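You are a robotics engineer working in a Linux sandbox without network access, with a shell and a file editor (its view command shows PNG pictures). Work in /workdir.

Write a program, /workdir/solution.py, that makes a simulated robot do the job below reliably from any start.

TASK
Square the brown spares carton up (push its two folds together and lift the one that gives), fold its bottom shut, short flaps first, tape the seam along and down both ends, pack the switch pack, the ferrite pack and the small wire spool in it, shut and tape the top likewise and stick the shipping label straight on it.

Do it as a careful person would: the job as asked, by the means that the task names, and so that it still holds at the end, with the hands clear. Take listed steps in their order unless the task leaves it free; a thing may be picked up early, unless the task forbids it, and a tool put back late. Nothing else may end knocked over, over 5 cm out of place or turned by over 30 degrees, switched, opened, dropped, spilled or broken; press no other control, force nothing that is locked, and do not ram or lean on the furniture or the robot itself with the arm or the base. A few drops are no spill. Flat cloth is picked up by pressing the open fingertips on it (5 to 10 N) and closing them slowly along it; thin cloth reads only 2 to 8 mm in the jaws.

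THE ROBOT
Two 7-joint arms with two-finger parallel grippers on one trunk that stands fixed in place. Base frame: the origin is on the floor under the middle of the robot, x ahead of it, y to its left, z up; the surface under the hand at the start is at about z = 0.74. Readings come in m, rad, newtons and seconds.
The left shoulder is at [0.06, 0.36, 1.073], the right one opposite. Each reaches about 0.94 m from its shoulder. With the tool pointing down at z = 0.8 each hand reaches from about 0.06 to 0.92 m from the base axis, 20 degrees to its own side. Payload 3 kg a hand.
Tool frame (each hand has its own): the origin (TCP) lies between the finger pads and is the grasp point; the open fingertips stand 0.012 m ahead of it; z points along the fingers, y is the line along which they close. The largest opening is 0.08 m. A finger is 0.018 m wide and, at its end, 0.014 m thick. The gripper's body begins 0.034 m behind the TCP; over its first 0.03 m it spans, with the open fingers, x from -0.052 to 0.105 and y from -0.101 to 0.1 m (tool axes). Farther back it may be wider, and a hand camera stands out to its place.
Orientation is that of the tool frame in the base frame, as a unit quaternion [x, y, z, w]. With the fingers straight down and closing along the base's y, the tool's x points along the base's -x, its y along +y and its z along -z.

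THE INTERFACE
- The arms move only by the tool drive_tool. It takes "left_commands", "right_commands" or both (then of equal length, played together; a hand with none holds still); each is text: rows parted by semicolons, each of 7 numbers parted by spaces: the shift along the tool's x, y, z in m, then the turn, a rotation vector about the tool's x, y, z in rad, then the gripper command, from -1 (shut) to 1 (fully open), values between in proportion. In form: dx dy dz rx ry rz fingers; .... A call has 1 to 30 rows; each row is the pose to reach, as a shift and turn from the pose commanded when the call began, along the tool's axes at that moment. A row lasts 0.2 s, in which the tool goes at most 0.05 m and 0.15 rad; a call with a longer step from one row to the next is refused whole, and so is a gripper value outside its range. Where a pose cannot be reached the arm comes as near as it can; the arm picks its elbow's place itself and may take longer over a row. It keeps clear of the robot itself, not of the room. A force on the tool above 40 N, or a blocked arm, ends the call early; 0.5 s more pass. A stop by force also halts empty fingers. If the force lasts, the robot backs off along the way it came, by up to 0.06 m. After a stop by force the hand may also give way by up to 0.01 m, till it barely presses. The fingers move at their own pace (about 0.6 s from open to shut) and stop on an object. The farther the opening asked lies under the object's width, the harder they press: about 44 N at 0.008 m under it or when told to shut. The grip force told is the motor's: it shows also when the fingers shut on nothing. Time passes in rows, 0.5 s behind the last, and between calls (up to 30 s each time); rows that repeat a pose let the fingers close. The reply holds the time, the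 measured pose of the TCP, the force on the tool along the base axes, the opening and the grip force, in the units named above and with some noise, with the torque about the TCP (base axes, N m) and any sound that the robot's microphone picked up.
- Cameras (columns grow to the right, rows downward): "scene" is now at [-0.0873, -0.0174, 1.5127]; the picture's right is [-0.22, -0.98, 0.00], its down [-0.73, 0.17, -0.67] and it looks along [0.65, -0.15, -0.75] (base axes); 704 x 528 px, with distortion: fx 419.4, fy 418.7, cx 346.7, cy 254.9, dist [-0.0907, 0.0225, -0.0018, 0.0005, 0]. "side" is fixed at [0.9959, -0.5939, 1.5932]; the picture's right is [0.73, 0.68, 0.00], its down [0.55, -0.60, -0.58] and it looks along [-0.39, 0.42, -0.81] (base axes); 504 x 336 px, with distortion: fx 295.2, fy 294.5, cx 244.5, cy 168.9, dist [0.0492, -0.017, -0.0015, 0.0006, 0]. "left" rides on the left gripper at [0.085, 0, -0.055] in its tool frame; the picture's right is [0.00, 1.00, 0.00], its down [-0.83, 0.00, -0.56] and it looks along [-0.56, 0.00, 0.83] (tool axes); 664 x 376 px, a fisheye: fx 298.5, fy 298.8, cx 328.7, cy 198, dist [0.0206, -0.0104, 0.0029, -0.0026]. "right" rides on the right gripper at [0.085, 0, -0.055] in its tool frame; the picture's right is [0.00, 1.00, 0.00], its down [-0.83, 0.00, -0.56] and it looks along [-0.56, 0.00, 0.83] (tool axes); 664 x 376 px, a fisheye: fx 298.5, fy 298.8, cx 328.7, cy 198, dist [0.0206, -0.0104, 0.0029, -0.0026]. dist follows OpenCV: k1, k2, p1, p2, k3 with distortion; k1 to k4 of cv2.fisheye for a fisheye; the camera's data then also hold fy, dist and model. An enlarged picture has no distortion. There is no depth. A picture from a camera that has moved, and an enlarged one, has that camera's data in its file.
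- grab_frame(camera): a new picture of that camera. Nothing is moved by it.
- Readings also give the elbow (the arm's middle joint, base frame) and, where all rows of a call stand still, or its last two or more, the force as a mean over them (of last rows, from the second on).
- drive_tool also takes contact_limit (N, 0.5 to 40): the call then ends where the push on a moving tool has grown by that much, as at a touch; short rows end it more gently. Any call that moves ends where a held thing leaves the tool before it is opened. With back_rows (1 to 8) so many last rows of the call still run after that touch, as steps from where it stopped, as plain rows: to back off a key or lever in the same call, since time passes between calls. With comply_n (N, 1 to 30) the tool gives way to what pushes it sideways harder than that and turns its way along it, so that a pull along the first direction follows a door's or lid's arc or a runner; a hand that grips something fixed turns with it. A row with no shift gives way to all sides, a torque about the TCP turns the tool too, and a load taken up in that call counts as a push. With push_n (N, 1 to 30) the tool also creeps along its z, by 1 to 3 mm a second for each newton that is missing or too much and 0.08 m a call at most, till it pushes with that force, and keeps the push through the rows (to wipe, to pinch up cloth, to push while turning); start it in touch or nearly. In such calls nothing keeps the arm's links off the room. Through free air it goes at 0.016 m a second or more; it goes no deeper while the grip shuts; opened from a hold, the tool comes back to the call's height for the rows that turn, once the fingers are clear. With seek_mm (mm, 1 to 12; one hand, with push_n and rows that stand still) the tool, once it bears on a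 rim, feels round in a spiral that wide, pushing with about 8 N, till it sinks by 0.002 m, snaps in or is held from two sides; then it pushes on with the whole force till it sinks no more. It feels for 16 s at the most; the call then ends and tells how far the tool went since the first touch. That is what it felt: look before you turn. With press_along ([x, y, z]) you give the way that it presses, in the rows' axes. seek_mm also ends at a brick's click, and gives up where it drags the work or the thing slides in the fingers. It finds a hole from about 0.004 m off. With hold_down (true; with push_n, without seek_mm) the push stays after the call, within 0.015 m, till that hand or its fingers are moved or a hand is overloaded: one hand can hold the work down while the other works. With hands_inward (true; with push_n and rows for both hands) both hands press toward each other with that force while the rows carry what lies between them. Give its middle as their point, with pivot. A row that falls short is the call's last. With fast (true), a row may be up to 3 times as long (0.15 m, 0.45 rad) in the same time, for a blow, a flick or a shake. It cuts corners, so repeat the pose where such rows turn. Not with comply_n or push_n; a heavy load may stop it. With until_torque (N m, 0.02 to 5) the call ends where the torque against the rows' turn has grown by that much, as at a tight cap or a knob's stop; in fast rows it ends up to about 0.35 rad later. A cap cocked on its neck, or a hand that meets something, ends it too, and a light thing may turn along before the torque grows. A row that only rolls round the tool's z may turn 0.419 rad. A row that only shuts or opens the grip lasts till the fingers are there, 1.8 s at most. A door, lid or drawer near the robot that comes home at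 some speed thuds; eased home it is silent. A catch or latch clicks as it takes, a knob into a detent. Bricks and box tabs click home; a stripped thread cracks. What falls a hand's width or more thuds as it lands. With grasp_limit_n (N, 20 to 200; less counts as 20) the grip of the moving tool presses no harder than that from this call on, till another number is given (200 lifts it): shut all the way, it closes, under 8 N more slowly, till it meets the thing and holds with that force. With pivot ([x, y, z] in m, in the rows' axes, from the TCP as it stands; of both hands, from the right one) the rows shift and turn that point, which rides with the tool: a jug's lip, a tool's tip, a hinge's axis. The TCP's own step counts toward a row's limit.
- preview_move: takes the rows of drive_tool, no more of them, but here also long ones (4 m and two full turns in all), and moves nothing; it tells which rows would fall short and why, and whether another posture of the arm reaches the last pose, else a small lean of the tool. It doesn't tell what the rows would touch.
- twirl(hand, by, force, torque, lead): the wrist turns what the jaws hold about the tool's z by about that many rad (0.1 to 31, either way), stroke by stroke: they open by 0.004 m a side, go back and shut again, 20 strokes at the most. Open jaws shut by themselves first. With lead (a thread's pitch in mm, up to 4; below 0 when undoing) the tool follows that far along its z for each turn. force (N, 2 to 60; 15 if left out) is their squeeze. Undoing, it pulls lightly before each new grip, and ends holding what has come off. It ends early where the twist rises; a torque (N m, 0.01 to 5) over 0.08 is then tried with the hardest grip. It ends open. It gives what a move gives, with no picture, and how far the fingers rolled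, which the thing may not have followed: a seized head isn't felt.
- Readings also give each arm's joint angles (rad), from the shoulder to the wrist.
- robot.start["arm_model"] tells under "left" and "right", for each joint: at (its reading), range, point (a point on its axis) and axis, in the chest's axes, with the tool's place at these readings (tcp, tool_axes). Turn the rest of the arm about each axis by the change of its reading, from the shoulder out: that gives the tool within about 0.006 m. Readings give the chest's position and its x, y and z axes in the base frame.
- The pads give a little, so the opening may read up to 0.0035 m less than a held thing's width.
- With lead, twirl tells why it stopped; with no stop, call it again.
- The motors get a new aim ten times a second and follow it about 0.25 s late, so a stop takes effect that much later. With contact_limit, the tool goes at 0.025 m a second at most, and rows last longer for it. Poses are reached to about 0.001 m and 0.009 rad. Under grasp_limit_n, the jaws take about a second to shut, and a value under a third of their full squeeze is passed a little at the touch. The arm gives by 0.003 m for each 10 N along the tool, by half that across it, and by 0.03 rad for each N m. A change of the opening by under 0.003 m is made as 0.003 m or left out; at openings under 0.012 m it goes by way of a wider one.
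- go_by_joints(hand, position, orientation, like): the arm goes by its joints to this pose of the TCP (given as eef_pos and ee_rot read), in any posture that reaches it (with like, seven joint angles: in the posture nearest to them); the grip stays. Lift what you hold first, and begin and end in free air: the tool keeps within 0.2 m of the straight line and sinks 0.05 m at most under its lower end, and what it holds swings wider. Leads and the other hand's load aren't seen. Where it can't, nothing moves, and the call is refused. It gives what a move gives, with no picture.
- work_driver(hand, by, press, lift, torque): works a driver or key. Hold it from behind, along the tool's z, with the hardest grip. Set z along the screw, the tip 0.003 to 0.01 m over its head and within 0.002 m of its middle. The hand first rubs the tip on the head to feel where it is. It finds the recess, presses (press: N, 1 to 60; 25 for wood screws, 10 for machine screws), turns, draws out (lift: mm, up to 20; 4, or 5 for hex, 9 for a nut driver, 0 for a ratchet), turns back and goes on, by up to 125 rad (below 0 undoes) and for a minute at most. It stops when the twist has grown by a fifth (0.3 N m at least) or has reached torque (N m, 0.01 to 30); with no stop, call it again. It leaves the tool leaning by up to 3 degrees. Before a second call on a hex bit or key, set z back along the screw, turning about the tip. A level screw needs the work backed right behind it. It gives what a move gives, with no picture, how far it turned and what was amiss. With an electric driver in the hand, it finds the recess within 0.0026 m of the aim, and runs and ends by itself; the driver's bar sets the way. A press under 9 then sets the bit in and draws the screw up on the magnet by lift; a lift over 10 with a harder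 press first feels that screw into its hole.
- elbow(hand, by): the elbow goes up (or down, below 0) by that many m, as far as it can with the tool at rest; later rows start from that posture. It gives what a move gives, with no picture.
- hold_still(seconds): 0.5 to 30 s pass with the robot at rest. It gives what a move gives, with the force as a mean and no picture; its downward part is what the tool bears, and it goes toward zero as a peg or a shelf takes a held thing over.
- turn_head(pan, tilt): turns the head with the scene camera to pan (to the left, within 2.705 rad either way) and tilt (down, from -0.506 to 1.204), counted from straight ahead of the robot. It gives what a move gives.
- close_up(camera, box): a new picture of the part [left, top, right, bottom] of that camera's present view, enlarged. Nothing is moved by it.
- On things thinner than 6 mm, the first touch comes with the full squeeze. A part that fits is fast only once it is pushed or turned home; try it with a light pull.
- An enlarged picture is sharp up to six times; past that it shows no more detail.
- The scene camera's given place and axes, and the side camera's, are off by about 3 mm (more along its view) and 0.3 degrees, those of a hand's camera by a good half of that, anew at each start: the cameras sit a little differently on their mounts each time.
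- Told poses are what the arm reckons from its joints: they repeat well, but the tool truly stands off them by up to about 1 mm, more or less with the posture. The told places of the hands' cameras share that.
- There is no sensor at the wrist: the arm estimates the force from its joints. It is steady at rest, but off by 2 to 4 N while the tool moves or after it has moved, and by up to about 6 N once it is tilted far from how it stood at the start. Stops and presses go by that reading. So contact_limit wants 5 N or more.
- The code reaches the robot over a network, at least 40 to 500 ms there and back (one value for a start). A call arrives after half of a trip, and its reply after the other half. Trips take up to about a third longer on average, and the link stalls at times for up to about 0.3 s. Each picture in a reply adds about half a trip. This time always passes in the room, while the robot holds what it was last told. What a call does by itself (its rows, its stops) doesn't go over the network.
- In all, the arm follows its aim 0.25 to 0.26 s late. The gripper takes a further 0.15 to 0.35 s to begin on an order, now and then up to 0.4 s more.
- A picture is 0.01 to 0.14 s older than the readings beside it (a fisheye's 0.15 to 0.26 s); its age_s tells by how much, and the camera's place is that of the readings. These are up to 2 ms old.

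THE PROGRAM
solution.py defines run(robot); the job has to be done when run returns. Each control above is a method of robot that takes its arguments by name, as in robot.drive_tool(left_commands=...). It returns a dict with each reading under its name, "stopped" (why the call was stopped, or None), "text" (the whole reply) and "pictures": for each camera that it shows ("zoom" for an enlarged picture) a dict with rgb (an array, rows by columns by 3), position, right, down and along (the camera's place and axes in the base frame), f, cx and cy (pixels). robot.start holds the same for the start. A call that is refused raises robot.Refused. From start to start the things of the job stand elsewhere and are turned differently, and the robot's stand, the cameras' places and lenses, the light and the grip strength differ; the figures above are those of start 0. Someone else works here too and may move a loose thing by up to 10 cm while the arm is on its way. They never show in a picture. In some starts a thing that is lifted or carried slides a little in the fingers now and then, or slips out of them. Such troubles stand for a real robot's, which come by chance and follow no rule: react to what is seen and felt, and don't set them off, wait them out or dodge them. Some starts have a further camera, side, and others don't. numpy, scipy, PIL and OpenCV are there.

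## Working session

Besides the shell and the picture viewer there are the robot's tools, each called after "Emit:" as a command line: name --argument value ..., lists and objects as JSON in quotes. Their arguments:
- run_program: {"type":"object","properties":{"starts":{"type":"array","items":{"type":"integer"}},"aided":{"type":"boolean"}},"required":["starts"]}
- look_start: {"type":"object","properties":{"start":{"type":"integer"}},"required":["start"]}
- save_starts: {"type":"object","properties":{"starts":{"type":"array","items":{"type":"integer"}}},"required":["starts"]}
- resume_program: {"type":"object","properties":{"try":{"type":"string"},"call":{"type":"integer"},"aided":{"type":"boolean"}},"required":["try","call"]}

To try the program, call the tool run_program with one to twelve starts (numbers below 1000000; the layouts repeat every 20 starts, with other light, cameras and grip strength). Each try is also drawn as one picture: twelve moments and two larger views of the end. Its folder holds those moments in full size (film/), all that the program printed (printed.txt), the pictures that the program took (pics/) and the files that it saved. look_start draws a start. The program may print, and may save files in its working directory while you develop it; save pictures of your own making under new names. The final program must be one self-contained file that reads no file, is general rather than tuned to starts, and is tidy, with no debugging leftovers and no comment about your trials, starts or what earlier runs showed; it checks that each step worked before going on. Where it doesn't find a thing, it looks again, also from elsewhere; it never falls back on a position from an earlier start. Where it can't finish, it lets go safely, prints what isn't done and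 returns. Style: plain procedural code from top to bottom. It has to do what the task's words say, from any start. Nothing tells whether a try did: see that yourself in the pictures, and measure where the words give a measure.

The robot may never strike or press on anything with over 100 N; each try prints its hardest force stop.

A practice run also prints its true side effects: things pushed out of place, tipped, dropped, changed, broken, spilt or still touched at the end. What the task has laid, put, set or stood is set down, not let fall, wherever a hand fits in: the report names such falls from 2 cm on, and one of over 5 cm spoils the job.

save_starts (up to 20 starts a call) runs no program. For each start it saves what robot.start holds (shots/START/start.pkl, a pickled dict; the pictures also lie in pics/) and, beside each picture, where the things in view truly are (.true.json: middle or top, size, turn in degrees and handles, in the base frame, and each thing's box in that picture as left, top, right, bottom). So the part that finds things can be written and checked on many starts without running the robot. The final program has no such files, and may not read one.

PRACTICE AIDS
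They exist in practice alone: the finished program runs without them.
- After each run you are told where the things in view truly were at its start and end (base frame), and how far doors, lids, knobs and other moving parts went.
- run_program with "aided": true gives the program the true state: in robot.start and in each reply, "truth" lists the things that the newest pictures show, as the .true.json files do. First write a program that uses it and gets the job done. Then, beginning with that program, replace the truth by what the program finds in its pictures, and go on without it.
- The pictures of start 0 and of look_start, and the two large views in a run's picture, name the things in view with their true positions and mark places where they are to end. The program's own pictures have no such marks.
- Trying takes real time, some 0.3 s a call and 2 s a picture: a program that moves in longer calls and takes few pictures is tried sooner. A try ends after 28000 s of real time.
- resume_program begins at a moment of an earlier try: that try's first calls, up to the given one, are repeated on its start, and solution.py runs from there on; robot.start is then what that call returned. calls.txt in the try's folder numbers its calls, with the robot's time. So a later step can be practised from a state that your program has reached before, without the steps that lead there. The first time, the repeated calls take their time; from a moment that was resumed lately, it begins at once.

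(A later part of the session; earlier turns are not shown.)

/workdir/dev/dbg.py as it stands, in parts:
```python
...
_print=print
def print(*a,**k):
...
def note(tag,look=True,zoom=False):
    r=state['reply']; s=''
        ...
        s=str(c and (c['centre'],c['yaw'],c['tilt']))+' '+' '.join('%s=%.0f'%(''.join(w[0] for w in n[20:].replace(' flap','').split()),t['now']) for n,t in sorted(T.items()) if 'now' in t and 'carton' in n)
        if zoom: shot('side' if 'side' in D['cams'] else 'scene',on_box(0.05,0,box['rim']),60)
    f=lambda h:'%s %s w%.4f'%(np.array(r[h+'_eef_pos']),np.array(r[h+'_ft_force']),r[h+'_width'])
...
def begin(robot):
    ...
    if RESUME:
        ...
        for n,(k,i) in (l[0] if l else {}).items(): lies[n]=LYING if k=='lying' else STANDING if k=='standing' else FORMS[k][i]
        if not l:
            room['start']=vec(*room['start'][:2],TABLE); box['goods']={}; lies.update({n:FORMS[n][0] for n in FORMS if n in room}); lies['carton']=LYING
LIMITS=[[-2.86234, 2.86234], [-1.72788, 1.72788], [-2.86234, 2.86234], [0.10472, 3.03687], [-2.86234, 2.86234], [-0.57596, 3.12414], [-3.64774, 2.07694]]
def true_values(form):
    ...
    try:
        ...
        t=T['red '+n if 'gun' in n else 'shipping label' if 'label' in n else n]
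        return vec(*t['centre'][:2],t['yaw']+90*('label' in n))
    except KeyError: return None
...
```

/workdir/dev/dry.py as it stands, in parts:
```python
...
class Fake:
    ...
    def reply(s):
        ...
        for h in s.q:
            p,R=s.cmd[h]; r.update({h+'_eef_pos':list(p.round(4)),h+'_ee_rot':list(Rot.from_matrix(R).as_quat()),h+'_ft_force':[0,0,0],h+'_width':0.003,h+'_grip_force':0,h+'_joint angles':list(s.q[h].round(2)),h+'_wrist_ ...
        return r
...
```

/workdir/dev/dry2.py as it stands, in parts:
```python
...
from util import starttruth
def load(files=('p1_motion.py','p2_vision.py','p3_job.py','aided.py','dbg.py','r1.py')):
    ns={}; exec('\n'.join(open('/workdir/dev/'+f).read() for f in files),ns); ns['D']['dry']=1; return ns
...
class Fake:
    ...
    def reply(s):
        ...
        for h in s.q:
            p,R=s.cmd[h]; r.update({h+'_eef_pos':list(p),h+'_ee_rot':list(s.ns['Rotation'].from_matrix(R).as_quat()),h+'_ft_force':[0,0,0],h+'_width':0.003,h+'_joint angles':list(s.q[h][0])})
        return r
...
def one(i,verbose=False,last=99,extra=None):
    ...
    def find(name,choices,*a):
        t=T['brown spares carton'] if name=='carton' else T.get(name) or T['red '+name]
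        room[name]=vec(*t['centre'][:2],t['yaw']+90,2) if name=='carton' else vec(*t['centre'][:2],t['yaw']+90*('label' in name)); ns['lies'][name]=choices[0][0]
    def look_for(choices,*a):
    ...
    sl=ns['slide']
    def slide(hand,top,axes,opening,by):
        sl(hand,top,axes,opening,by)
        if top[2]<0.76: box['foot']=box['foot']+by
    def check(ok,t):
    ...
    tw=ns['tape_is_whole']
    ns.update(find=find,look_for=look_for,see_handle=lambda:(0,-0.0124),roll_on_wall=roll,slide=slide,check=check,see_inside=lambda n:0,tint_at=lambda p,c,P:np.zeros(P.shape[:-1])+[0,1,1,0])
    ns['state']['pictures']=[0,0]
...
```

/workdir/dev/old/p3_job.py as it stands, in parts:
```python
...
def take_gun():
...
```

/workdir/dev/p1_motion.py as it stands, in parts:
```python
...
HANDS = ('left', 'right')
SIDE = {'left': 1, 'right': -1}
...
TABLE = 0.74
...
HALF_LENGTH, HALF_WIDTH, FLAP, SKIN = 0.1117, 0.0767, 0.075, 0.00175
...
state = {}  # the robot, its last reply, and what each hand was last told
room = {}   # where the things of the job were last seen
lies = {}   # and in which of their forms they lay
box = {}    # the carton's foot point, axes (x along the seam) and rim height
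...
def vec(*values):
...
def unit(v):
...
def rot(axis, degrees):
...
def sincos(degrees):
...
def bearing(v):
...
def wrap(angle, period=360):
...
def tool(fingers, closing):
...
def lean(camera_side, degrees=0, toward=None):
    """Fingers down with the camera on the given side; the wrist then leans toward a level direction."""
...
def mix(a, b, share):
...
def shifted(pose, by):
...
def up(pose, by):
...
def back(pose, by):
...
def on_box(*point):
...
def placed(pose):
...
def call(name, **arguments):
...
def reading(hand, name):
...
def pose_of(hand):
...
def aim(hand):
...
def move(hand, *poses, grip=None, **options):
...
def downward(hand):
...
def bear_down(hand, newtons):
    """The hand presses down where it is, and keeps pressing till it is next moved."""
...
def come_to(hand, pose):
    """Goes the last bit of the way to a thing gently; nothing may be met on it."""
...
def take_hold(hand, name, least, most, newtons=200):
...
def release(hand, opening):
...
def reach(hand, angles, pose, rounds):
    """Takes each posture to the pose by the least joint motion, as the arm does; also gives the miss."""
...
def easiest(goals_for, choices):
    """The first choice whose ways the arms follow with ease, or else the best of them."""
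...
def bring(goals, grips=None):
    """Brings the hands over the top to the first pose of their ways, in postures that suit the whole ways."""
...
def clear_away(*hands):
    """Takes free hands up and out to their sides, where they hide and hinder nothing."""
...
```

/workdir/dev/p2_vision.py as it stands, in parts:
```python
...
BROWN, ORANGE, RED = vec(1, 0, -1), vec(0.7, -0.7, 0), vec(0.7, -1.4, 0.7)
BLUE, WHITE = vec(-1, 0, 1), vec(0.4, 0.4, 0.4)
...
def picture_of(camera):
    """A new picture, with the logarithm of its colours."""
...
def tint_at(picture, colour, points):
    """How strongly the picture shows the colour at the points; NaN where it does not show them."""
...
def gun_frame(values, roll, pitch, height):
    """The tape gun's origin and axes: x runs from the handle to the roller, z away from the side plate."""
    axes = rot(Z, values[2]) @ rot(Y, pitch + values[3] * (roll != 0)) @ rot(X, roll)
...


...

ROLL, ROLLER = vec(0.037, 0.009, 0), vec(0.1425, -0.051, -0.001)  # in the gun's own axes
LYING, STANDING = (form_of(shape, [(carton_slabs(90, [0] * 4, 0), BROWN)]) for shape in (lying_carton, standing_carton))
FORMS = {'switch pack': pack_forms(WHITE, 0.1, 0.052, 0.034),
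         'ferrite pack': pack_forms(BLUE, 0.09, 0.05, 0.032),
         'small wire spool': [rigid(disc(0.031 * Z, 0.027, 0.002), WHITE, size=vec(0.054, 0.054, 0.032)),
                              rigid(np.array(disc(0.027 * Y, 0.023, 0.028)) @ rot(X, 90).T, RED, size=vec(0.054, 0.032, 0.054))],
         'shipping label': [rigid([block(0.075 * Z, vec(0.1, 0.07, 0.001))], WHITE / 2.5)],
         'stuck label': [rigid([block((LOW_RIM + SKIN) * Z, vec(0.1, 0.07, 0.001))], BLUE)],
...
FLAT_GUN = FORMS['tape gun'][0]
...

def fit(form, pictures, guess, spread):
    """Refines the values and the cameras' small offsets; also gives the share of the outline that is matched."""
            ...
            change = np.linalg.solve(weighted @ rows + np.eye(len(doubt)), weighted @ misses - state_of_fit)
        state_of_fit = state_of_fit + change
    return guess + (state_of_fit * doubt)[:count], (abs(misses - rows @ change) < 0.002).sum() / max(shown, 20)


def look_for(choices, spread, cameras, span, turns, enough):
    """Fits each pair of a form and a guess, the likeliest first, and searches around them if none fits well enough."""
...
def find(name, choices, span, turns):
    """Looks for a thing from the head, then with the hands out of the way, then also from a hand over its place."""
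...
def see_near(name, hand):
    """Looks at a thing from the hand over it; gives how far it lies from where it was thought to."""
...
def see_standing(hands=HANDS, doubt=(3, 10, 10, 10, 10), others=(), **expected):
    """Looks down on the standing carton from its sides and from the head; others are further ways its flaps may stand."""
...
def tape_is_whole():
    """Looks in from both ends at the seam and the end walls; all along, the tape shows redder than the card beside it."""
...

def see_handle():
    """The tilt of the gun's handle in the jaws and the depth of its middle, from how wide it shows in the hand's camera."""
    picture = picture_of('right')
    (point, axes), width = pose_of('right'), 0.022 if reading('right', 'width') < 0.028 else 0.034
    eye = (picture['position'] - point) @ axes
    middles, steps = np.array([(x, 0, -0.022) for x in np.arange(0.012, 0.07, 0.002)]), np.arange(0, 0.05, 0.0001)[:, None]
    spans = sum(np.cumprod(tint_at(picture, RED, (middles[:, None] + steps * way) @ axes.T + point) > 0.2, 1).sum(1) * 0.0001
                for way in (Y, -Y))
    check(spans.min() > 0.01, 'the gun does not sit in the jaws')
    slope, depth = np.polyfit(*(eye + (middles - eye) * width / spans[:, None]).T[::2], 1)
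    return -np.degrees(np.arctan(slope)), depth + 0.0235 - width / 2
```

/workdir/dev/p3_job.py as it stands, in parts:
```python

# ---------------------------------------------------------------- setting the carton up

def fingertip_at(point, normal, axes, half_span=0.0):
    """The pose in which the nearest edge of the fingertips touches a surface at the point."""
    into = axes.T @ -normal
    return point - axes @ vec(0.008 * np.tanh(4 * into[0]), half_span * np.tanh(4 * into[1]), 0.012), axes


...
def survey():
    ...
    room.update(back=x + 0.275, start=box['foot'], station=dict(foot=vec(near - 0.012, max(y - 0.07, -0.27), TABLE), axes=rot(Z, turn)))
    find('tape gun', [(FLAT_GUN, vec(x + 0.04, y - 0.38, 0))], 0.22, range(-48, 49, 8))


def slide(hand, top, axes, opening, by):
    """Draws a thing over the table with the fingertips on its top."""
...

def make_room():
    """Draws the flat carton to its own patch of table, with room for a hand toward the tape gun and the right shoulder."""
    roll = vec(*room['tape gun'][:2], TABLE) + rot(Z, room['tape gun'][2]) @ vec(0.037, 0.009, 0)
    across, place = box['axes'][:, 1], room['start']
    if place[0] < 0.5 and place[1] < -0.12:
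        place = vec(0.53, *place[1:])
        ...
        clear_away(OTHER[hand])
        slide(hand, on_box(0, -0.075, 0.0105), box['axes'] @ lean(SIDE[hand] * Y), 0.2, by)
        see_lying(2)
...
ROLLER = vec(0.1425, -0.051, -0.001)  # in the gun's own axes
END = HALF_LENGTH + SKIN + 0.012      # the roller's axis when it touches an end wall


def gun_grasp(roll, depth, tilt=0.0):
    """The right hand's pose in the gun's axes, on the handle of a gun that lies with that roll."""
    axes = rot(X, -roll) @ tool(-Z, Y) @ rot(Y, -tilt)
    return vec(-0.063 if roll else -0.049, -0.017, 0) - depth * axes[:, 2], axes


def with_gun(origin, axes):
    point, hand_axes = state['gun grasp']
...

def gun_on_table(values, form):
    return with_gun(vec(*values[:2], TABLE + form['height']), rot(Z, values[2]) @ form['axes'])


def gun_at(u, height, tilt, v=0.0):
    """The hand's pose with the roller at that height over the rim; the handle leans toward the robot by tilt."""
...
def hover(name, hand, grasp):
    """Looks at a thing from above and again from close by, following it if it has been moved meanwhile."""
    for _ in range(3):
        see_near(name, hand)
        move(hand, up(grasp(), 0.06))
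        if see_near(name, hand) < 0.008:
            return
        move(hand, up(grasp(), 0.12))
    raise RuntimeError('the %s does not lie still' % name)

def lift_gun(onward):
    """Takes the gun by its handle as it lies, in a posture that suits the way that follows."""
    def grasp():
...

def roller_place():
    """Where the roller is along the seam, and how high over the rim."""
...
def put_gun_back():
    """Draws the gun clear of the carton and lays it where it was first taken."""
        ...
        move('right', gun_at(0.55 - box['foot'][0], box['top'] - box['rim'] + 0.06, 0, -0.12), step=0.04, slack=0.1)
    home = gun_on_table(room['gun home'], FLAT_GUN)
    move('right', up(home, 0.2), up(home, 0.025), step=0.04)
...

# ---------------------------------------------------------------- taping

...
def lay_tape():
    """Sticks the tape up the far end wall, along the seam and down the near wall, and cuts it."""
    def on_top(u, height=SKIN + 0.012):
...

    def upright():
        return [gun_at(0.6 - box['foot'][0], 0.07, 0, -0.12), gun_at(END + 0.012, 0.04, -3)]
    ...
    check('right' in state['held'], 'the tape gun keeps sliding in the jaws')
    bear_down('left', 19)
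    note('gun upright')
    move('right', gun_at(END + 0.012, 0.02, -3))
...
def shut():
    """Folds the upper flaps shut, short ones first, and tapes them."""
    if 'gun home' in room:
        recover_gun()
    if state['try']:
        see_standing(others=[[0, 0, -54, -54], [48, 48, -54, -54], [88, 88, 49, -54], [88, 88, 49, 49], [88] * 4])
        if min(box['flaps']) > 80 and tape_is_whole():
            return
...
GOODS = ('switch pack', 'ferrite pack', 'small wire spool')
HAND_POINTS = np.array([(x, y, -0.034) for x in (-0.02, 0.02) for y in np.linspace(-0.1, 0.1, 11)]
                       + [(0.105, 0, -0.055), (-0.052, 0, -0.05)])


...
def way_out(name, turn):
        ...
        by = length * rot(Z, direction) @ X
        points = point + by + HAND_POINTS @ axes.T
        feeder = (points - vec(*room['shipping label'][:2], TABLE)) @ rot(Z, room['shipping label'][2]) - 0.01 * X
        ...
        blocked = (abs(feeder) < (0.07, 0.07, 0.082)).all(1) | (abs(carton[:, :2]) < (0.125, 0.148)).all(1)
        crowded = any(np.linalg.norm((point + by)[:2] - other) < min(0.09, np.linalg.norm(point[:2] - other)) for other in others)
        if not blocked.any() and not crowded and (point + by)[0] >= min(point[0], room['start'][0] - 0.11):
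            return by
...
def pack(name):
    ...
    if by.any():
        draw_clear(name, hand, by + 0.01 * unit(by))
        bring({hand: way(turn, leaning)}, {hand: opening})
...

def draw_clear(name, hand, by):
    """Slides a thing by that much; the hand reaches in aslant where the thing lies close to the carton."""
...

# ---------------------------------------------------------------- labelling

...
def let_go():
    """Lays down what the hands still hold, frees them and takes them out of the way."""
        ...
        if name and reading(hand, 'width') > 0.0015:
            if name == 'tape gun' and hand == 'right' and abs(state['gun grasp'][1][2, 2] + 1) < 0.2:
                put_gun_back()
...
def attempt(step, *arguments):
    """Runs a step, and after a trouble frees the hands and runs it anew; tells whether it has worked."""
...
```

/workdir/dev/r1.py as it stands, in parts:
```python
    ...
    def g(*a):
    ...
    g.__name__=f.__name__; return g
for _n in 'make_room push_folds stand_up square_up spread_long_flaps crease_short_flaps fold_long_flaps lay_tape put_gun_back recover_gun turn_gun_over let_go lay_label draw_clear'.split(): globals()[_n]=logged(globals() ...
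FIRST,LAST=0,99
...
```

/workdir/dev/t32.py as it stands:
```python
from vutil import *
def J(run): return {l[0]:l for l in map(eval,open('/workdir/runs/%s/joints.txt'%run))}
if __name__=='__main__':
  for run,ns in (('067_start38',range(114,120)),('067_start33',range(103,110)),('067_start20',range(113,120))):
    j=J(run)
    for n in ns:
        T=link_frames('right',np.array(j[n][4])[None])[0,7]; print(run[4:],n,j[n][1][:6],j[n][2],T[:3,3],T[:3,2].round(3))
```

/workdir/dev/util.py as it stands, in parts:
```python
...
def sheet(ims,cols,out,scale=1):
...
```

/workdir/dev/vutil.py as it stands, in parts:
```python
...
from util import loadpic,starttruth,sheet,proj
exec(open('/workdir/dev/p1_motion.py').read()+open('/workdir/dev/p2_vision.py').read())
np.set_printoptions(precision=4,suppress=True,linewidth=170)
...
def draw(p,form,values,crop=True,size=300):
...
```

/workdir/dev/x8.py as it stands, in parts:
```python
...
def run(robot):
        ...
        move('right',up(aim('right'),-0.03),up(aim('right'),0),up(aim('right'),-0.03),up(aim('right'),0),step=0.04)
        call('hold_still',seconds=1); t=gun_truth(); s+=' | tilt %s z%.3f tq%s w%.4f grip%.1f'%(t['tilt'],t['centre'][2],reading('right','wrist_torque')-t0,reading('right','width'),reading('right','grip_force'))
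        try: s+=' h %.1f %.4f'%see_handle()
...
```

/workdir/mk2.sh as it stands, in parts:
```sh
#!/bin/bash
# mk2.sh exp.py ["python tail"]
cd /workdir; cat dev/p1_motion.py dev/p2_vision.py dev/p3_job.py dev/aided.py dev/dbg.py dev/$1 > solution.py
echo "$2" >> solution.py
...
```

View /workdir/pics/a.png

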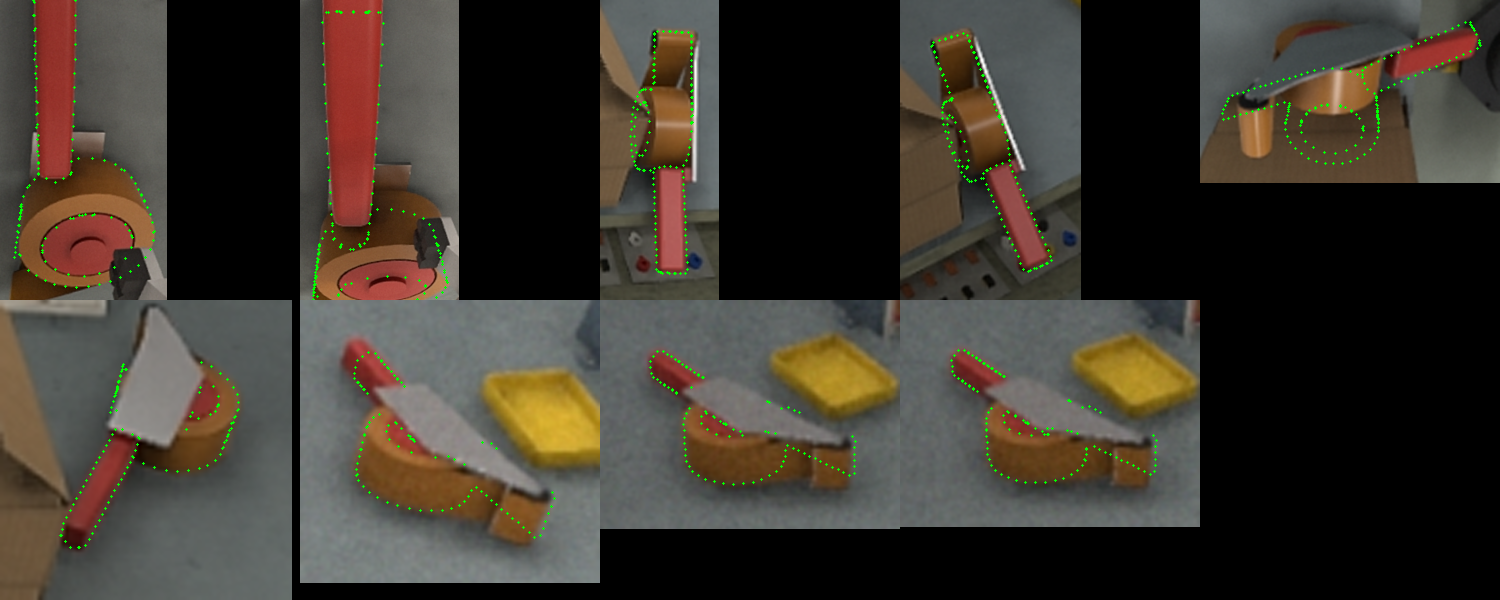

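```bash
cd /workdir/dev; cat > t39.py <<'E'
from t36 import *
p=lp('/workdir/runs/074_start59/pics/140_right.png'); F=FORMS['tape gun'][0]; v=vec(0.54,-0.5596,-3.1,0)
ims=[draw(p,F,v,size=480)]
for col in (RED,BROWN):
    t=np.clip((p['log']@col+0.5)*110,0,255).astype(np.uint8); q=dict(p,rgb=np.dstack([t]*3)); ims.append(draw(q,F,v,size=480))
sheet(ims,3,'/workdir/pics/a.png',1)
src=open('p2_vision.py').read(); a=src.index('def fit('); b=src.index('def look_for(')
exec(src[a:b].replace("        state_of_fit = state_of_fit + change\n","        state_of_fit = state_of_fit + change; print(span,state_of_fit*doubt,len(misses),shown)\n"))
print(fit(F,[p],v,vec(.02,.02,10,8)))
E
python3 t39.py
```

```text
0.02 [ 0.0015  0.0008  0.1975  0.      0.      0.     -0.0018] 111 113
0.014 [ 0.0009  0.0006  0.0294  0.      0.      0.     -0.0012] 104 117
0.009 [ 0.0003  0.0006  0.1068  0.      0.      0.     -0.001 ] 103 121
0.006 [ 0.0001  0.0007  0.1774  0.      0.      0.     -0.0007] 100 119
0.004 [ 0.0001  0.0007  0.1975  0.      0.      0.     -0.0006] 98 118
0.004 [ 0.0001  0.0007  0.1913  0.      0.      0.     -0.0006] 98 118
(array([ 0.5401, -0.5589, -2.9087,  0.    ]), np.float64(0.788135593220339))
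```

View /workdir/pics/a.png

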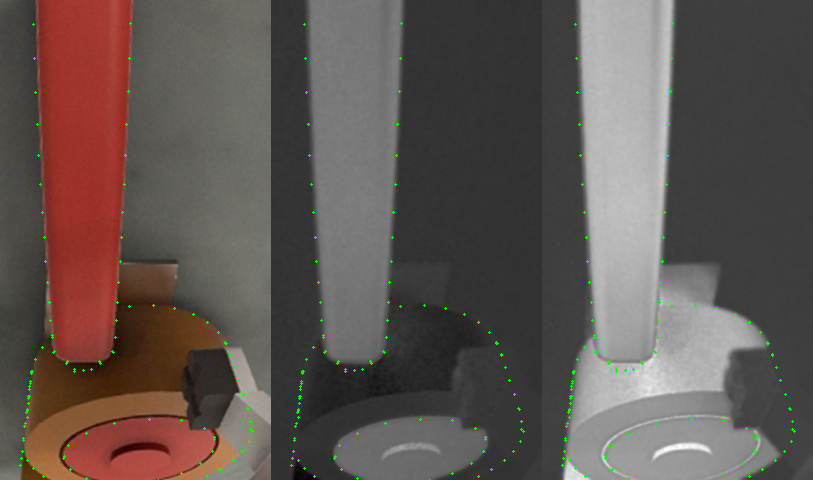

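```bash
cd /workdir/dev; cat >> t39.py <<'E'
print(fit(F,[p],vec(0.5413,-0.5575,-3.11,0),vec(.02,.02,10,8)))
exec(src[a:b]); rng=np.random.default_rng(0)
for sd in (0.002,0.006):
  print(sd,[ '%.0f'%(1000*(fit(F,[p],v+rng.normal(size=4)*[sd,sd,1,0],vec(.02,.02,10,8))[0][0]-v[0])) for _ in range(20)])
E
python3 t39.py | tail -9
```

```text
0.02 [ 0.0004 -0.0012 -0.1324  0.      0.     -0.     -0.0012] 117 120
0.014 [-0.0005 -0.0015 -0.0589  0.     -0.     -0.     -0.0012] 110 123
0.009 [-0.0011 -0.0015  0.0625  0.     -0.     -0.     -0.0008] 109 126
0.006 [-0.0012 -0.0014  0.1576  0.     -0.     -0.     -0.0008] 100 119
0.004 [-0.0011 -0.0014  0.1768  0.     -0.     -0.     -0.0006] 98 118
0.004 [-0.0012 -0.0014  0.1919  0.     -0.     -0.     -0.0006] 98 118
(array([ 0.5401, -0.5589, -2.9181,  0.    ]), np.float64(0.7966101694915254))
0.002 ['0', '0', '0', '0', '0', '0', '0', '0', '0', '0', '0', '0', '0', '0', '0', '0', '0', '0', '0', '0']
0.006 ['0', '-0', '-0', '0', '0', '0', '0', '-0', '0', '0', '0', '0', '0', '0', '0', '0', '0', '-0', '0', '0']
```

```bash
cd /workdir/dev; python3 - <<'E'
s=open('p2_vision.py').read()
def rep(a,b,n=1):
    global s
    assert s.count(a)>=1,a
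    s=s.replace(a,b) if n==0 else s.replace(a,b,n)
s=s[:s.index('def see_handle')]+'''def see_handle():
    """The depth of the gun's handle in the jaws and its tilt, from how wide it shows in the hand's camera."""
    picture, (point, axes) = picture_of('right'), pose_of('right')
    eye = (picture['position'] - point) @ axes
    middles, steps = np.array([(x, 0, -0.022) for x in np.arange(0.014, 0.07, 0.002)]), np.arange(0, 0.05, 0.0001)[:, None]
    middles = middles[tint_at(picture, WHITE / 1.2, middles[:, None] @ axes.T + point)[:, 0] > np.log(40)]
    if len(middles) < 20:  # the handle has swung against the camera and darkens its picture
        return -0.008, 13.5
    spans = sum(np.cumprod(tint_at(picture, RED, (middles[:, None] + steps * way) @ axes.T + point) > 0.2, 1).sum(1) * 0.0001
                for way in (Y, -Y))
    check(spans.min() > 0.01, 'the tape gun does not sit in the jaws')
    slope, depth = np.polyfit(*(eye + (middles - eye) * 0.022 / spans[:, None]).T[::2], 1)
    return depth + 0.0125, -np.degrees(np.arctan(slope))
'''
open('p2_vision.py','w').write(s)

s=open('p3_job.py').read()
rep("[(FLAT_GUN, vec(x + 0.04, y - 0.38, 0))]","[(FLAT_GUN, vec(x + 0.08, y - 0.37, 0, 0))]")
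rep("    roll = vec(*room['tape gun'][:2], TABLE) + rot(Z, room['tape gun'][2]) @ vec(0.037, 0.009, 0)\n    across, place = box['axes'][:, 1], room['start']\n",
    "    roll, across, place = vec(*room['tape gun'][:2], TABLE), box['axes'][:, 1], room['start']\n")
a=s.index('def slide('); b=s.index('def make_room(')
s=s[:a]+'''def crowding(pose):
    """How many points of the hand in that pose would meet the standing carton or the label feeder."""
    points = pose[0] + HAND_POINTS @ pose[1].T
    wide = 0.148 if min(box['flaps'][2:]) < -20 else 0.095
    met = (abs((points - box['foot']) @ box['axes']) < (0.125, wide, box['top'])).all(1)
    if 'shipping label' in room:
        x, y, turn = room['shipping label']
        met |= (abs((points - vec(x, y, TABLE)) @ rot(Z, turn) - 0.01 * X) < (0.07, 0.07, 0.082)).all(1)
    return met.sum()


def slide(hand, pose, opening, by):
    """Draws a thing over the table, with the fingertips on its top in that pose."""
    bring({hand: [up(back(pose, 0.07), 0.02), pose, shifted(pose, by)]}, {hand: opening})
    move(hand, up(pose, 0.02), step=0.02)
    move(hand, up(pose, -0.012), contact_limit=5)
    move(hand, shifted(aim(hand), by), step=0.006, push_n=8, press_along=downward(hand))
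    move(hand, up(aim(hand), 0.02), up(back(aim(hand), 0.06), 0.06))


def draw_clear(name, hand, height, by):
    """Slides a thing of that height, with the hand leaning so that it has room."""
    def way(degrees, direction):
        out = box['axes'] @ rot(Z, direction) @ X
        pose = fingertip_at(vec(*room[name][:2], TABLE + height), Z, lean(-out, degrees, out))
        return {hand: [pose, shifted(pose, by), up(back(pose, 0.07), 0.02)]}

    counts = {choice: sum(map(crowding, way(*choice)[hand])) for choice in itertools.product((15, 35, 55), range(0, 360, 45))}
    slide(hand, way(*easiest(way, [choice for choice in counts if counts[choice] == min(counts.values())]))[hand][0], -0.6, by)
    room[name] = np.r_[room[name][:2] + by[:2], room[name][2:]]


'''+s[b:]
rep("slide(hand, on_box(0, -0.075, 0.0105), box['axes'] @ lean(SIDE[hand] * Y), 0.2, by)","slide(hand, placed(fingertip_at(vec(0, -0.075, 0.0105), Z, lean(SIDE[hand] * Y))), 0.2, by)")
rep('''# ---------------------------------------------------------------- setting the carton up

''','''# ---------------------------------------------------------------- setting the carton up

HAND_POINTS = np.array([(x, y, z) for x in (-0.02, 0.02) for y in np.linspace(-0.1, 0.1, 11) for z in (-0.034, -0.1)]
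                       + [(0.105, 0, -0.055), (-0.052, 0, -0.05), (0.05, 0, -0.14), (-0.05, 0, -0.14)])


''')
rep('''HAND_POINTS = np.array([(x, y, -0.034) for x in (-0.02, 0.02) for y in np.linspace(-0.1, 0.1, 11)]
                       + [(0.105, 0, -0.055), (-0.052, 0, -0.05)])
''','')
a=s.index("        points = point + by + HAND_POINTS"); b=s.index("        crowded = any(")
s=s[:a]+s[b:]
rep("if not blocked.any() and not crowded and","if not crowding((point + by, axes)) and not crowded and")
rep("draw_clear(name, hand, by + 0.01 * unit(by))","draw_clear(name, hand, lies[name]['size'][2], by + 0.01 * unit(by))")
a=s.index("def draw_clear(name, hand, by)"); b=s.index("# ---------------------------------------------------------------- labelling")
s=s[:a]+s[b:]
a=s.index("ROLLER = vec("); b=s.index("def with_gun(")
s=s[:a]+'''END = HALF_LENGTH + SKIN + 0.012  # the roller's axis when it touches an end wall


def gun_grasp(depth, tilt):
    """The right hand's pose in the gun's axes: on the handle, as close to the gun's weight as there is room."""
    axes = tool(-Z, Y) @ rot(Y, -tilt)
    return vec(-0.033, -0.017, 0) - depth * axes[:, 2], axes


'''+s[b:]
rep('''def gun_on_table(values, form):
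    return with_gun(vec(*values[:2], TABLE + form['height']), rot(Z, values[2]) @ form['axes'])
''','''def gun_flat(place):
    return with_gun(*gun_frame(room[place], *FLAT_GUN['lie']))


def handle_end(place, form):
    """The pose that holds the end of the handle from above, with the camera away from the roll."""
    origin, axes = gun_frame(room[place], *form['lie'])
    return vec(*(origin + axes @ vec(-0.133, -0.017, 0))[:2], TABLE + 0.016), lean(rot(Z, room[place][2]) @ -X)
''')
rep('''    for _ in range(3):
        see_near(name, hand)
        move(hand, up(grasp(), 0.06))
        if see_near(name, hand) < 0.008:
            return
''','''    for _ in range(3):
        see_near(name, hand)
        move(hand, up(grasp(), 0.065))
        if see_near(name, hand) < 0.008:
            return
''')
a=s.index("def lift_gun("); b=s.index("def roller_place(")
s=s[:a]+'''def take_gun(grasp, onward, name, newtons):
    """Takes the gun as it lies, in a posture that suits the way that follows."""
    form = lies['tape gun']
    bring({'right': [up(grasp(), 0.12), grasp()] + onward}, {'right': 0.4})
    hover('tape gun', 'right', grasp)
    check(lies['tape gun'] is form, 'the tape gun lies another way')
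    room.setdefault('gun home', room['tape gun'])
    move('right', up(grasp(), 0.04), step=0.02)
    come_to('right', grasp())
    width = 0.034 if form['lie'][0] % 180 else 0.022
    take_hold('right', name, width - 0.004, width + 0.003, newtons)
    move('right', up(grasp(), 0.03), step=0.01)


def see_gun_in_hand():
    state['gun grasp'] = gun_grasp(*see_handle())
    note('handle %.1f %.4f grip %.0f' % (-np.degrees(np.arcsin(-state['gun grasp'][1][0, 2])), state['gun grasp'][0][2], reading('right', 'grip_force')), False)


'''+s[b:]
a=s.index("    home = gun_on_table(room['gun home'], FLAT_GUN)"); b=s.index("# ---------------------------------------------------------------- taping")
s=s[:a]+'''    home = gun_flat('gun home')
    move('right', up(home, 0.2), up(home, 0.06), step=0.04)
    move('right', up(home, 0.02), step=0.015)
    move('right', up(home, -0.001), contact_limit=8)
    release('right', 0.1)
    move('right', up(home, 0.12))
    room['tape gun'], lies['tape gun'] = room['gun home'], FLAT_GUN
    see_near('tape gun', 'right')
    check(gun_is_home(), 'the tape gun does not lie as it lay')
    del room['gun home']


def gun_is_home():
    off = room['tape gun'] - room['gun home']
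    return lies['tape gun'] is FLAT_GUN and np.linalg.norm(off[:2]) < 0.025 and abs(wrap(off[2])) < 12


def swinging(start, goal, long_way):
    """Level poses from the start to the goal that turn about the vertical, the short or the long way round."""
    angle = wrap(bearing(goal[1][:, 1]) - bearing(start[1][:, 1]))
    angle -= 360 * np.sign(angle) * long_way
    return [(start[0] + (goal[0] - start[0]) * min(1, 2 * share), rot(Z, angle * share) @ start[1]) for share in np.linspace(0, 1, 7)]


def carry_gun_home():
    def way(long_way):
        return {'right': [gun_flat('tape gun')] + swinging(*(up(gun_flat(place), box['top'] + 0.04) for place in ('tape gun', 'gun home')), long_way)}

    onward = way(*easiest(way, [(0,), (1,)]))['right'][1:]
    take_gun(lambda: gun_flat('tape gun'), onward, 'tape gun', 200)
    move('right', *onward, step=0.03)
    put_gun_back()


def turn_gun_over():
    """Lifts the gun by the end of its handle, so that it swings down between the jaws, and lays it down the other way."""
    form, heading = lies['tape gun'], rot(Z, room['gun home'][2]) @ X
    roll = 0.42 * form['lie'][0] * (form['lie'][0] != 180)
    end = handle_end('gun home', FLAT_GUN)[0] + (0.035 if roll else 0.014) * Z

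    def laying(angle, tilt, lift=0.0):
        s, c = sincos(angle)
        return end + 0.33 * (1 - s) * heading + (0.29 * c + (s - 1) * (end[2] - TABLE) + lift) * Z, lean(heading, tilt, -heading)

    def way(long_way):
        start = handle_end('tape gun', form)
        return {'right': [start] + swinging(up(start, 0.35), laying(30, 0, 0.11), long_way) + [laying(0, 58, 0.06)]
                + [laying(angle, np.interp(angle, [20, 90], [58, 20])) for angle in range(0, 91, 10)]
                + [(end, rot(heading, roll) @ laying(90, 20)[1])]}

    onward = way(*easiest(way, [(0,), (1,)]))['right'][1:]
    take_gun(lambda: handle_end('tape gun', form), onward, 'handle', 20)
    move('right', onward[0], step=0.02)
    note('gun hangs')
    move('right', *onward[1:8], step=0.03)
    note('gun swung')
    move('right', *onward[8:], step=0.018)
    note('gun laid')
    release('right', 0.7)
    move('right', back(aim('right'), 0.06), up(back(aim('right'), 0.06), 0.08), step=0.02)
    room['tape gun'], lies['tape gun'] = room['gun home'], FLAT_GUN


def gun_way_out():
    """The shift after which the fallen gun lies beside the carton, well on the table and within the hand's reach."""
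    roll, home = (vec(*room[place][:2], TABLE) for place in ('tape gun', 'gun home'))
    point, axes = gun_flat('tape gun') if lies['tape gun'] is FLAT_GUN else handle_end('tape gun', lies['tape gun'])
    across = box['axes'][:, 1]
    if (roll - box['foot']) @ across > -0.14:
        return across * ((box['foot'] - roll) @ across - 0.2)
    toward = (home - 0.06 * X - (roll + point) / 2) * vec(1, 1, 0)
    for length in np.arange(0, np.linalg.norm(toward), 0.01):
        place = point + length * unit(toward)
        if (not crowding((place, axes)) and (place - box['foot']) @ across < -0.14 and place[0] > room['start'][0] - 0.13
                and np.linalg.norm(place[:2] - (0.06, -0.36)) < 0.74):
            return (length + 0.02) * unit(toward) * (length > 0)
    return toward * (np.linalg.norm(toward) > 0.03)


def recover_gun():
    """Finds the gun where it has fallen, and lays it back as it lay."""
    state['gun grasp'] = gun_grasp(-0.009, 5)
    for _ in range(7):
        clear_away(*HANDS)
        find('tape gun', [(form, room['tape gun']) for form in FORMS['tape gun']], 0.36, range(-180, 180, 10))
        if gun_is_home():
            del room['gun home']
        elif gun_way_out().any():
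            draw_clear('tape gun', 'right', 0.108 if lies['tape gun']['lie'][0] % 180 else 0.058, gun_way_out())
        elif lies['tape gun'] is FLAT_GUN:
            carry_gun_home()
        else:
            turn_gun_over()
        if 'gun home' not in room:
            return
    raise RuntimeError('the tape gun is not back in its place')


'''+s[b:]
a=s.index("    def upright():"); b=s.index("    bear_down('left', 19)\n    note('gun upright')")
s=s[:a]+'''    state['gun grasp'] = gun_grasp(-0.009, 5)
    upright = [up(gun_flat('tape gun'), 0.2), gun_at(0.6 - box['foot'][0], 0.07, 0, -0.12), gun_at(END + 0.012, 0.04, -3)]
    onward = [gun_at(END, -0.04, -3), on_top(0.1), on_top(0), on_top(-0.1), gun_at(-END - 0.01, 0, 52), gun_at(-END, -0.04, 52),
              gun_at(-END - 0.02, -0.04, 38), gun_at(-END - 0.02, 0.05, 38), gun_at(0.55 - box['foot'][0], 0.07, 0, -0.12)]
    take_gun(lambda: gun_flat('tape gun'), upright + onward + upright[:1], 'tape gun', 200)
    move('right', *upright, step=0.03)
    see_gun_in_hand()
'''+s[b:]
rep('''    if 'gun home' in room:
        recover_gun()
    if state['try']:
        see_standing(others=[[0, 0, -54, -54], [48, 48, -54, -54], [88, 88, 49, -54], [88, 88, 49, 49], [88] * 4])
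        if min''','''    others = [[0, 0, -54, -54], [48, 48, -54, -54], [88, 88, 49, -54], [88, 88, 49, 49], [88] * 4]
    if 'gun home' in room:
        see_standing(others=others)
        recover_gun()
    if state['try']:
        see_standing(others=others)
        if min''')
rep("if name == 'tape gun' and hand == 'right' and abs(state['gun grasp'][1][2, 2] + 1) < 0.2:","if name == 'tape gun':")
open('p3_job.py','w').write(s)

s=open('dbg.py').read()
rep("        return vec(*t['centre'][:2],t['yaw']+90*('label' in n))","""        if 'gun' in n:
            v=vec(0,0,t['yaw'],0); o,a=gun_frame(v,*form['lie']); return vec(*(vec(*t['centre'])-o)[:2],t['yaw'],0)
        return vec(*t['centre'][:2],t['yaw']+90*('label' in n))""")
rep("        if not l:\n","""        for n in ('tape gun','gun home'):
            if len(room.get(n,()))==3: room[n]=vec(*(room[n][:2]+(rot(Z,room[n][2])@ROLL)[:2]),room[n][2],0)
        if not l:
""")
rep("turn_gun_over let_go","turn_gun_over carry_gun_home let_go")
rep("        if zoom:","        if 'gun' in tag: g=T.get('red tape gun'); s='GUN %s'%(g and (g['centre'],g['yaw'],g['tilt'],g['handles']),)\n        if zoom:")
open('dbg.py','w').write(s)

s=open('dry2.py').read()
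rep("room[name]=vec(*t['centre'][:2],t['yaw']+90,2) if name=='carton' else","room[name]=vec(*t['centre'][:2],t['yaw']+90,2) if name=='carton' else vec(t['centre'][0]+0.037,t['centre'][1]+0.009,t['yaw'],0) if 'gun' in name else")
rep("""    def slide(hand,top,axes,opening,by):
        sl(hand,top,axes,opening,by)
        if top[2]<0.76:""","""    def slide(hand,pose,opening,by):
        sl(hand,pose,opening,by)
        if pose[0][2]<0.77:""")
rep("see_handle=lambda:(0,-0.0124)","see_handle=lambda:(-0.008,float(__import__('os').environ.get('TILT',5)))")
rep("h+'_width':0.003,","h+'_width':0.003,h+'_grip_force':0,")
open('dry2.py','w').write(s)
E
export OMP_NUM_THREADS=1; (TILT=13.5 timeout 570 python3 dry2.py 0 2 4 7 8 10 > /tmp/a.txt 2>&1 &  TILT=13.5 timeout 570 python3 dry2.py 13 14 15 16 17 5 > /tmp/b.txt 2>&1; wait); cat /tmp/a.txt /tmp/b.txt
```

```text
Traceback (most recent call last):
  File "/workdir/dev/dry2.py", line 71, in <module>
    for i in sys.argv[1:]: one(int(i),len(sys.argv)==2)
                           ~~~^^^^^^^^^^^^^^^^^^^^^^^^^
  File "/workdir/dev/dry2.py", line 62, in one
    for what,step,*a in ns['STEPS'][:last]: step(*a)
                                            ~~~~^^^^
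  File "<string>", line 954, in set_up
  File "<string>", line 1679, in g
  File "<string>", line 838, in make_room
TypeError: one.<locals>.slide() missing 1 required positional argument: 'by'
Traceback (most recent call last):
  File "/workdir/dev/dry2.py", line 71, in <module>
    for i in sys.argv[1:]: one(int(i),len(sys.argv)==2)
                           ~~~^^^^^^^^^^^^^^^^^^^^^^^^^
  File "/workdir/dev/dry2.py", line 62, in one
    for what,step,*a in ns['STEPS'][:last]: step(*a)
                                            ~~~~^^^^
  File "<string>", line 1301, in shut
  File "<string>", line 1679, in g
  File "<string>", line 1254, in lay_tape
  File "<string>", line 1068, in gun_flat
  File "<string>", line 525, in gun_frame
IndexError: index 3 is out of bounds for axis 0 with size 3Traceback (most recent call last):
  File "<stdin>", line 264, in <module>
  File "<stdin>", line 4, in rep
AssertionError: turn_gun_over let_go
```

```bash
cd /workdir/dev; grep -o "for _n in '.*split" dbg.py; python3 - <<'E'
def rep(a,b,n=1):
    global s
    assert s.count(a)>=1,a
    s=s.replace(a,b) if n==0 else s.replace(a,b,n)
s=open('dbg.py').read()
rep("        return vec(*t['centre'][:2],t['yaw']+90*('label' in n))","""        if 'gun' in n:
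            v=vec(0,0,t['yaw'],0); o,a=gun_frame(v,*form['lie']); return vec(*(vec(*t['centre'])-o)[:2],t['yaw'],0)
        return vec(*t['centre'][:2],t['yaw']+90*('label' in n))""")
rep("        if not l:\n","""        for n in ('tape gun','gun home'):
            if len(room.get(n,()))==3: room[n]=vec(*(room[n][:2]+(rot(Z,room[n][2])@ROLL)[:2]),room[n][2],0)
        if not l:
""")
rep(" turn_gun_over"," turn_gun_over carry_gun_home")
rep("        if zoom:","        if 'gun' in tag: g=T.get('red tape gun'); s='GUN %s'%(g and (g['centre'],g['yaw'],g['tilt'],g['handles']),)\n        if zoom:")
open('dbg.py','w').write(s)

s=open('dry2.py').read()
rep("room[name]=vec(*t['centre'][:2],t['yaw']+90,2) if name=='carton' else","room[name]=vec(*t['centre'][:2],t['yaw']+90,2) if name=='carton' else vec(t['centre'][0]+0.037,t['centre'][1]+0.009,t['yaw'],0) if 'gun' in name else")
rep("""    def slide(hand,top,axes,opening,by):
        sl(hand,top,axes,opening,by)
        if top[2]<0.76:""","""    def slide(hand,pose,opening,by):
        sl(hand,pose,opening,by)
        if pose[0][2]<0.77:""")
rep("see_handle=lambda:(0,-0.0124)","see_handle=lambda:(-0.008,float(__import__('os').environ.get('TILT',5)))")
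rep("h+'_width':0.003,","h+'_width':0.003,h+'_grip_force':0,")
open('dry2.py','w').write(s)
E
export OMP_NUM_THREADS=1; (TILT=13.5 timeout 570 python3 dry2.py 0 2 4 7 8 10 > /tmp/a.txt 2>&1 &  TILT=13.5 timeout 570 python3 dry2.py 13 14 15 16 17 5 > /tmp/b.txt 2>&1; wait); cat /tmp/a.txt /tmp/b.txt
```

```text
Traceback (most recent call last):
  File "/workdir/dev/dry2.py", line 71, in <module>
    for i in sys.argv[1:]: one(int(i),len(sys.argv)==2)
                           ~~~^^^^^^^^^^^^^^^^^^^^^^^^^
  File "/workdir/dev/dry2.py", line 62, in one
    for what,step,*a in ns['STEPS'][:last]: step(*a)
                                            ~~~~^^^^
  File "<string>", line 954, in set_up
  File "<string>", line 1679, in g
  File "<string>", line 838, in make_room
TypeError: one.<locals>.slide() missing 1 required positional argument: 'by'
Traceback (most recent call last):
  File "/workdir/dev/dry2.py", line 71, in <module>
    for i in sys.argv[1:]: one(int(i),len(sys.argv)==2)
                           ~~~^^^^^^^^^^^^^^^^^^^^^^^^^
  File "/workdir/dev/dry2.py", line 62, in one
    for what,step,*a in ns['STEPS'][:last]: step(*a)
                                            ~~~~^^^^
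  File "<string>", line 1301, in shut
  File "<string>", line 1679, in g
  File "<string>", line 1254, in lay_tape
  File "<string>", line 1068, in gun_flat
  File "<string>", line 525, in gun_frame
IndexError: index 3 is out of bounds for axis 0 with size 3Traceback (most recent call last):
  File "<stdin>", line 13, in <module>
  File "<stdin>", line 3, in rep
AssertionError:  turn_gun_over
```

```bash
cd /workdir/dev; tail -5 dbg.py | cut -c1-200; head -c 600 r1.py; grep -n "turn_gun_over" *.py | cut -c1-80
```

```text
        e=values-t; e[:2]*=1000; e[2]=0 if 'spool' in n else wrap(e[2],180); s='ERR '+' '.join('%.1f'%v for v in e)
    rest=' '.join('%s%d:%.2f'%(form_name(f)[0][0],form_name(f)[1],q) for _,q,f in fits[-2:-4:-1])
    print('  see#%d %s/%d %s q%.2f'%(D['n'],n,i,''.join(p['name'][0] for p in pictures),match),'(%.3f %.3f)'%tuple(values[:2]),' '.join('%.0f'%v for v in values[2:]),s,'['+rest+']' if rest else '')
    D.setdefault('looks',[]).append(dict(n=D['n'],name=n,form=i,cams=[p['name'] for p in pictures],pos=[p['position'] for p in pictures],values=values,match=match,truth=t,rim=box.get('rim'),T=D['T'],b
    pickle.dump(D['looks'],open('looks.pkl','wb'))


def logged(f):
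    def g(*a):
        print('== %s %s #%d t=%.0f'%(f.__name__,a[0] if a and isinstance(a[0],str) else '',D['n'],state['reply']['clock'])); return f(*a)
    g.__name__=f.__name__; return g
for _n in 'make_room push_folds stand_up square_up spread_long_flaps crease_short_flaps fold_long_flaps lay_tape put_gun_back recover_gun turn_gun_over let_go lay_label draw_clear'.split(): globals()[_n]=logged(globals()[_n])
FIRST,LAST=0,99
def before(): pass
def run(robot):
    begin(robot)
    try:
        before()
        for i,(what,f,*a) in list(enumerate(STEPS))[FIRST:LAST]:
         p3_job.py:413:def turn_gun_over():
p3_job.py:471:            turn_gun_over()
r1.py:7:for _n in 'make_room push_folds stand_up square_up spread_long_flaps cre
```

```bash
cd /workdir/dev; sed -i 's/ turn_gun_over / turn_gun_over carry_gun_home /' r1.py; python3 - <<'E'
def rep(a,b,n=1):
    global s
    assert s.count(a)>=1,a
    s=s.replace(a,b) if n==0 else s.replace(a,b,n)
s=open('dbg.py').read()
rep("        return vec(*t['centre'][:2],t['yaw']+90*('label' in n))","""        if 'gun' in n:
            v=vec(0,0,t['yaw'],0); o,a=gun_frame(v,*form['lie']); return vec(*(vec(*t['centre'])-o)[:2],t['yaw'],0)
        return vec(*t['centre'][:2],t['yaw']+90*('label' in n))""")
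rep("        if not l:\n","""        for n in ('tape gun','gun home'):
            if len(room.get(n,()))==3: room[n]=vec(*(room[n][:2]+(rot(Z,room[n][2])@ROLL)[:2]),room[n][2],0)
        if not l:
""")
rep("        if zoom:","        if 'gun' in tag: g=T.get('red tape gun'); s='GUN %s'%(g and (g['centre'],g['yaw'],g['tilt'],g['handles']),)\n        if zoom:")
open('dbg.py','w').write(s)

s=open('dry2.py').read()
rep("room[name]=vec(*t['centre'][:2],t['yaw']+90,2) if name=='carton' else","room[name]=vec(*t['centre'][:2],t['yaw']+90,2) if name=='carton' else vec(t['centre'][0]+0.037,t['centre'][1]+0.009,t['yaw'],0) if 'gun' in name else")
rep("""    def slide(hand,top,axes,opening,by):
        sl(hand,top,axes,opening,by)
        if top[2]<0.76:""","""    def slide(hand,pose,opening,by):
        sl(hand,pose,opening,by)
        if pose[0][2]<0.77:""")
rep("see_handle=lambda:(0,-0.0124)","see_handle=lambda:(-0.008,float(__import__('os').environ.get('TILT',5)))")
rep("h+'_width':0.003,","h+'_width':0.003,h+'_grip_force':0,")
open('dry2.py','w').write(s)
E
export OMP_NUM_THREADS=1; (TILT=13.5 timeout 570 python3 dry2.py 0 2 4 7 8 10 > /tmp/a.txt 2>&1 &  TILT=13.5 timeout 570 python3 dry2.py 13 14 15 16 17 5 > /tmp/b.txt 2>&1; wait); cat /tmp/a.txt /tmp/b.txt
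```

```text
0 [0.625, -0.314] t=863  jumps 23 
     
2 [0.657, -0.102] t=832  jumps 21 
     lay_tape:r4=0.039 roll:r4=0.046 slide/b:l7=-0.045
4 [0.624, -0.135] t=826  jumps 23 
     lay_tape:r4=0.032 roll:r4=0.038 put_gun_b:r3=0.018
7 [0.522, -0.044] t=869 take_gun=0.9* jumps 26 
     lay_tape:r4=0.018 roll:r4=0.024
8 [0.452, -0.062] t=836 take_gun=2.0* take_gun=1.4* jumps 25 
     lay_tape:r4=-0.021 roll:r4=-0.018
10 [0.666, -0.152] t=856  jumps 21 
     lay_tape:r4=0.097
13 [0.628, -0.036] t=816 take_gun=2.2* take_gun=0.8* jumps 23 
     lay_tape:r4=0.001 roll:r4=0.007
14 [0.608, -0.108] t=821  jumps 24 
     lay_tape:r4=0.045 roll:r4=0.050 put_gun_b:r3=0.057
15 [0.619, -0.082] t=816 take_gun=1.6* take_gun=0.7* jumps 23 
     lay_tape:r4=-0.009 roll:r4=-0.003
16 [0.479, -0.062] t=827 take_gun=0.9* jumps 24 
     lay_tape:r4=0.019 roll:r4=0.024
17 [0.622, -0.168] t=824  jumps 22 
     lay_tape:r4=0.081 roll:r4=0.086
5 [0.666, -0.215] t=822  jumps 21 
     
```

```bash
cd /workdir
cat > dev/x9.py <<'E'
exec(open('/workdir/dev/r1.py').read().split('FIRST,LAST')[0])
TAPE=True; DROPS=[]
def drop(where):
    state['gun grasp']=gun_grasp(-0.009,5)
    W=[up(gun_flat('tape gun'),0.2),gun_at(0.6-box['foot'][0],0.07,0,-0.12),gun_at(END+0.012,0.04,-3)]
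    take_gun(lambda:gun_flat('tape gun'),W,'tape gun',200)
    k=int(where); move('right',*W[:k+1],mix(W[k],W[k+1],where-k),step=0.03)
    release('right',0); call('hold_still',seconds=1); note('gun dropped')
def run(robot):
    begin(robot)
    try:
        if TAPE:
            lay_tape(); put_gun_back(); move('left', up(aim('left'), 0.02), shifted(aim('left'), box['axes'] @ vec(0, 0.05, 0.1)))
            print('WHOLE',tape_is_whole())
        for w in DROPS:
            clear_away(*HANDS); print('DROP',w); drop(w); let_go()
            def step(): see_standing(); recover_gun()
            if not attempt(step): _print('GAVE UP',w); break
            note('gun end')
    except Exception as e:
        import traceback; print(traceback.format_exc()[-900:]); _print('CRASH',repr(e)[:200]); note('fail')
E
./mk2.sh x9.py "RESUME=('074_start51',102); DROPS=[0.1,0.6,1.0]"
```

```text
(no output)
```

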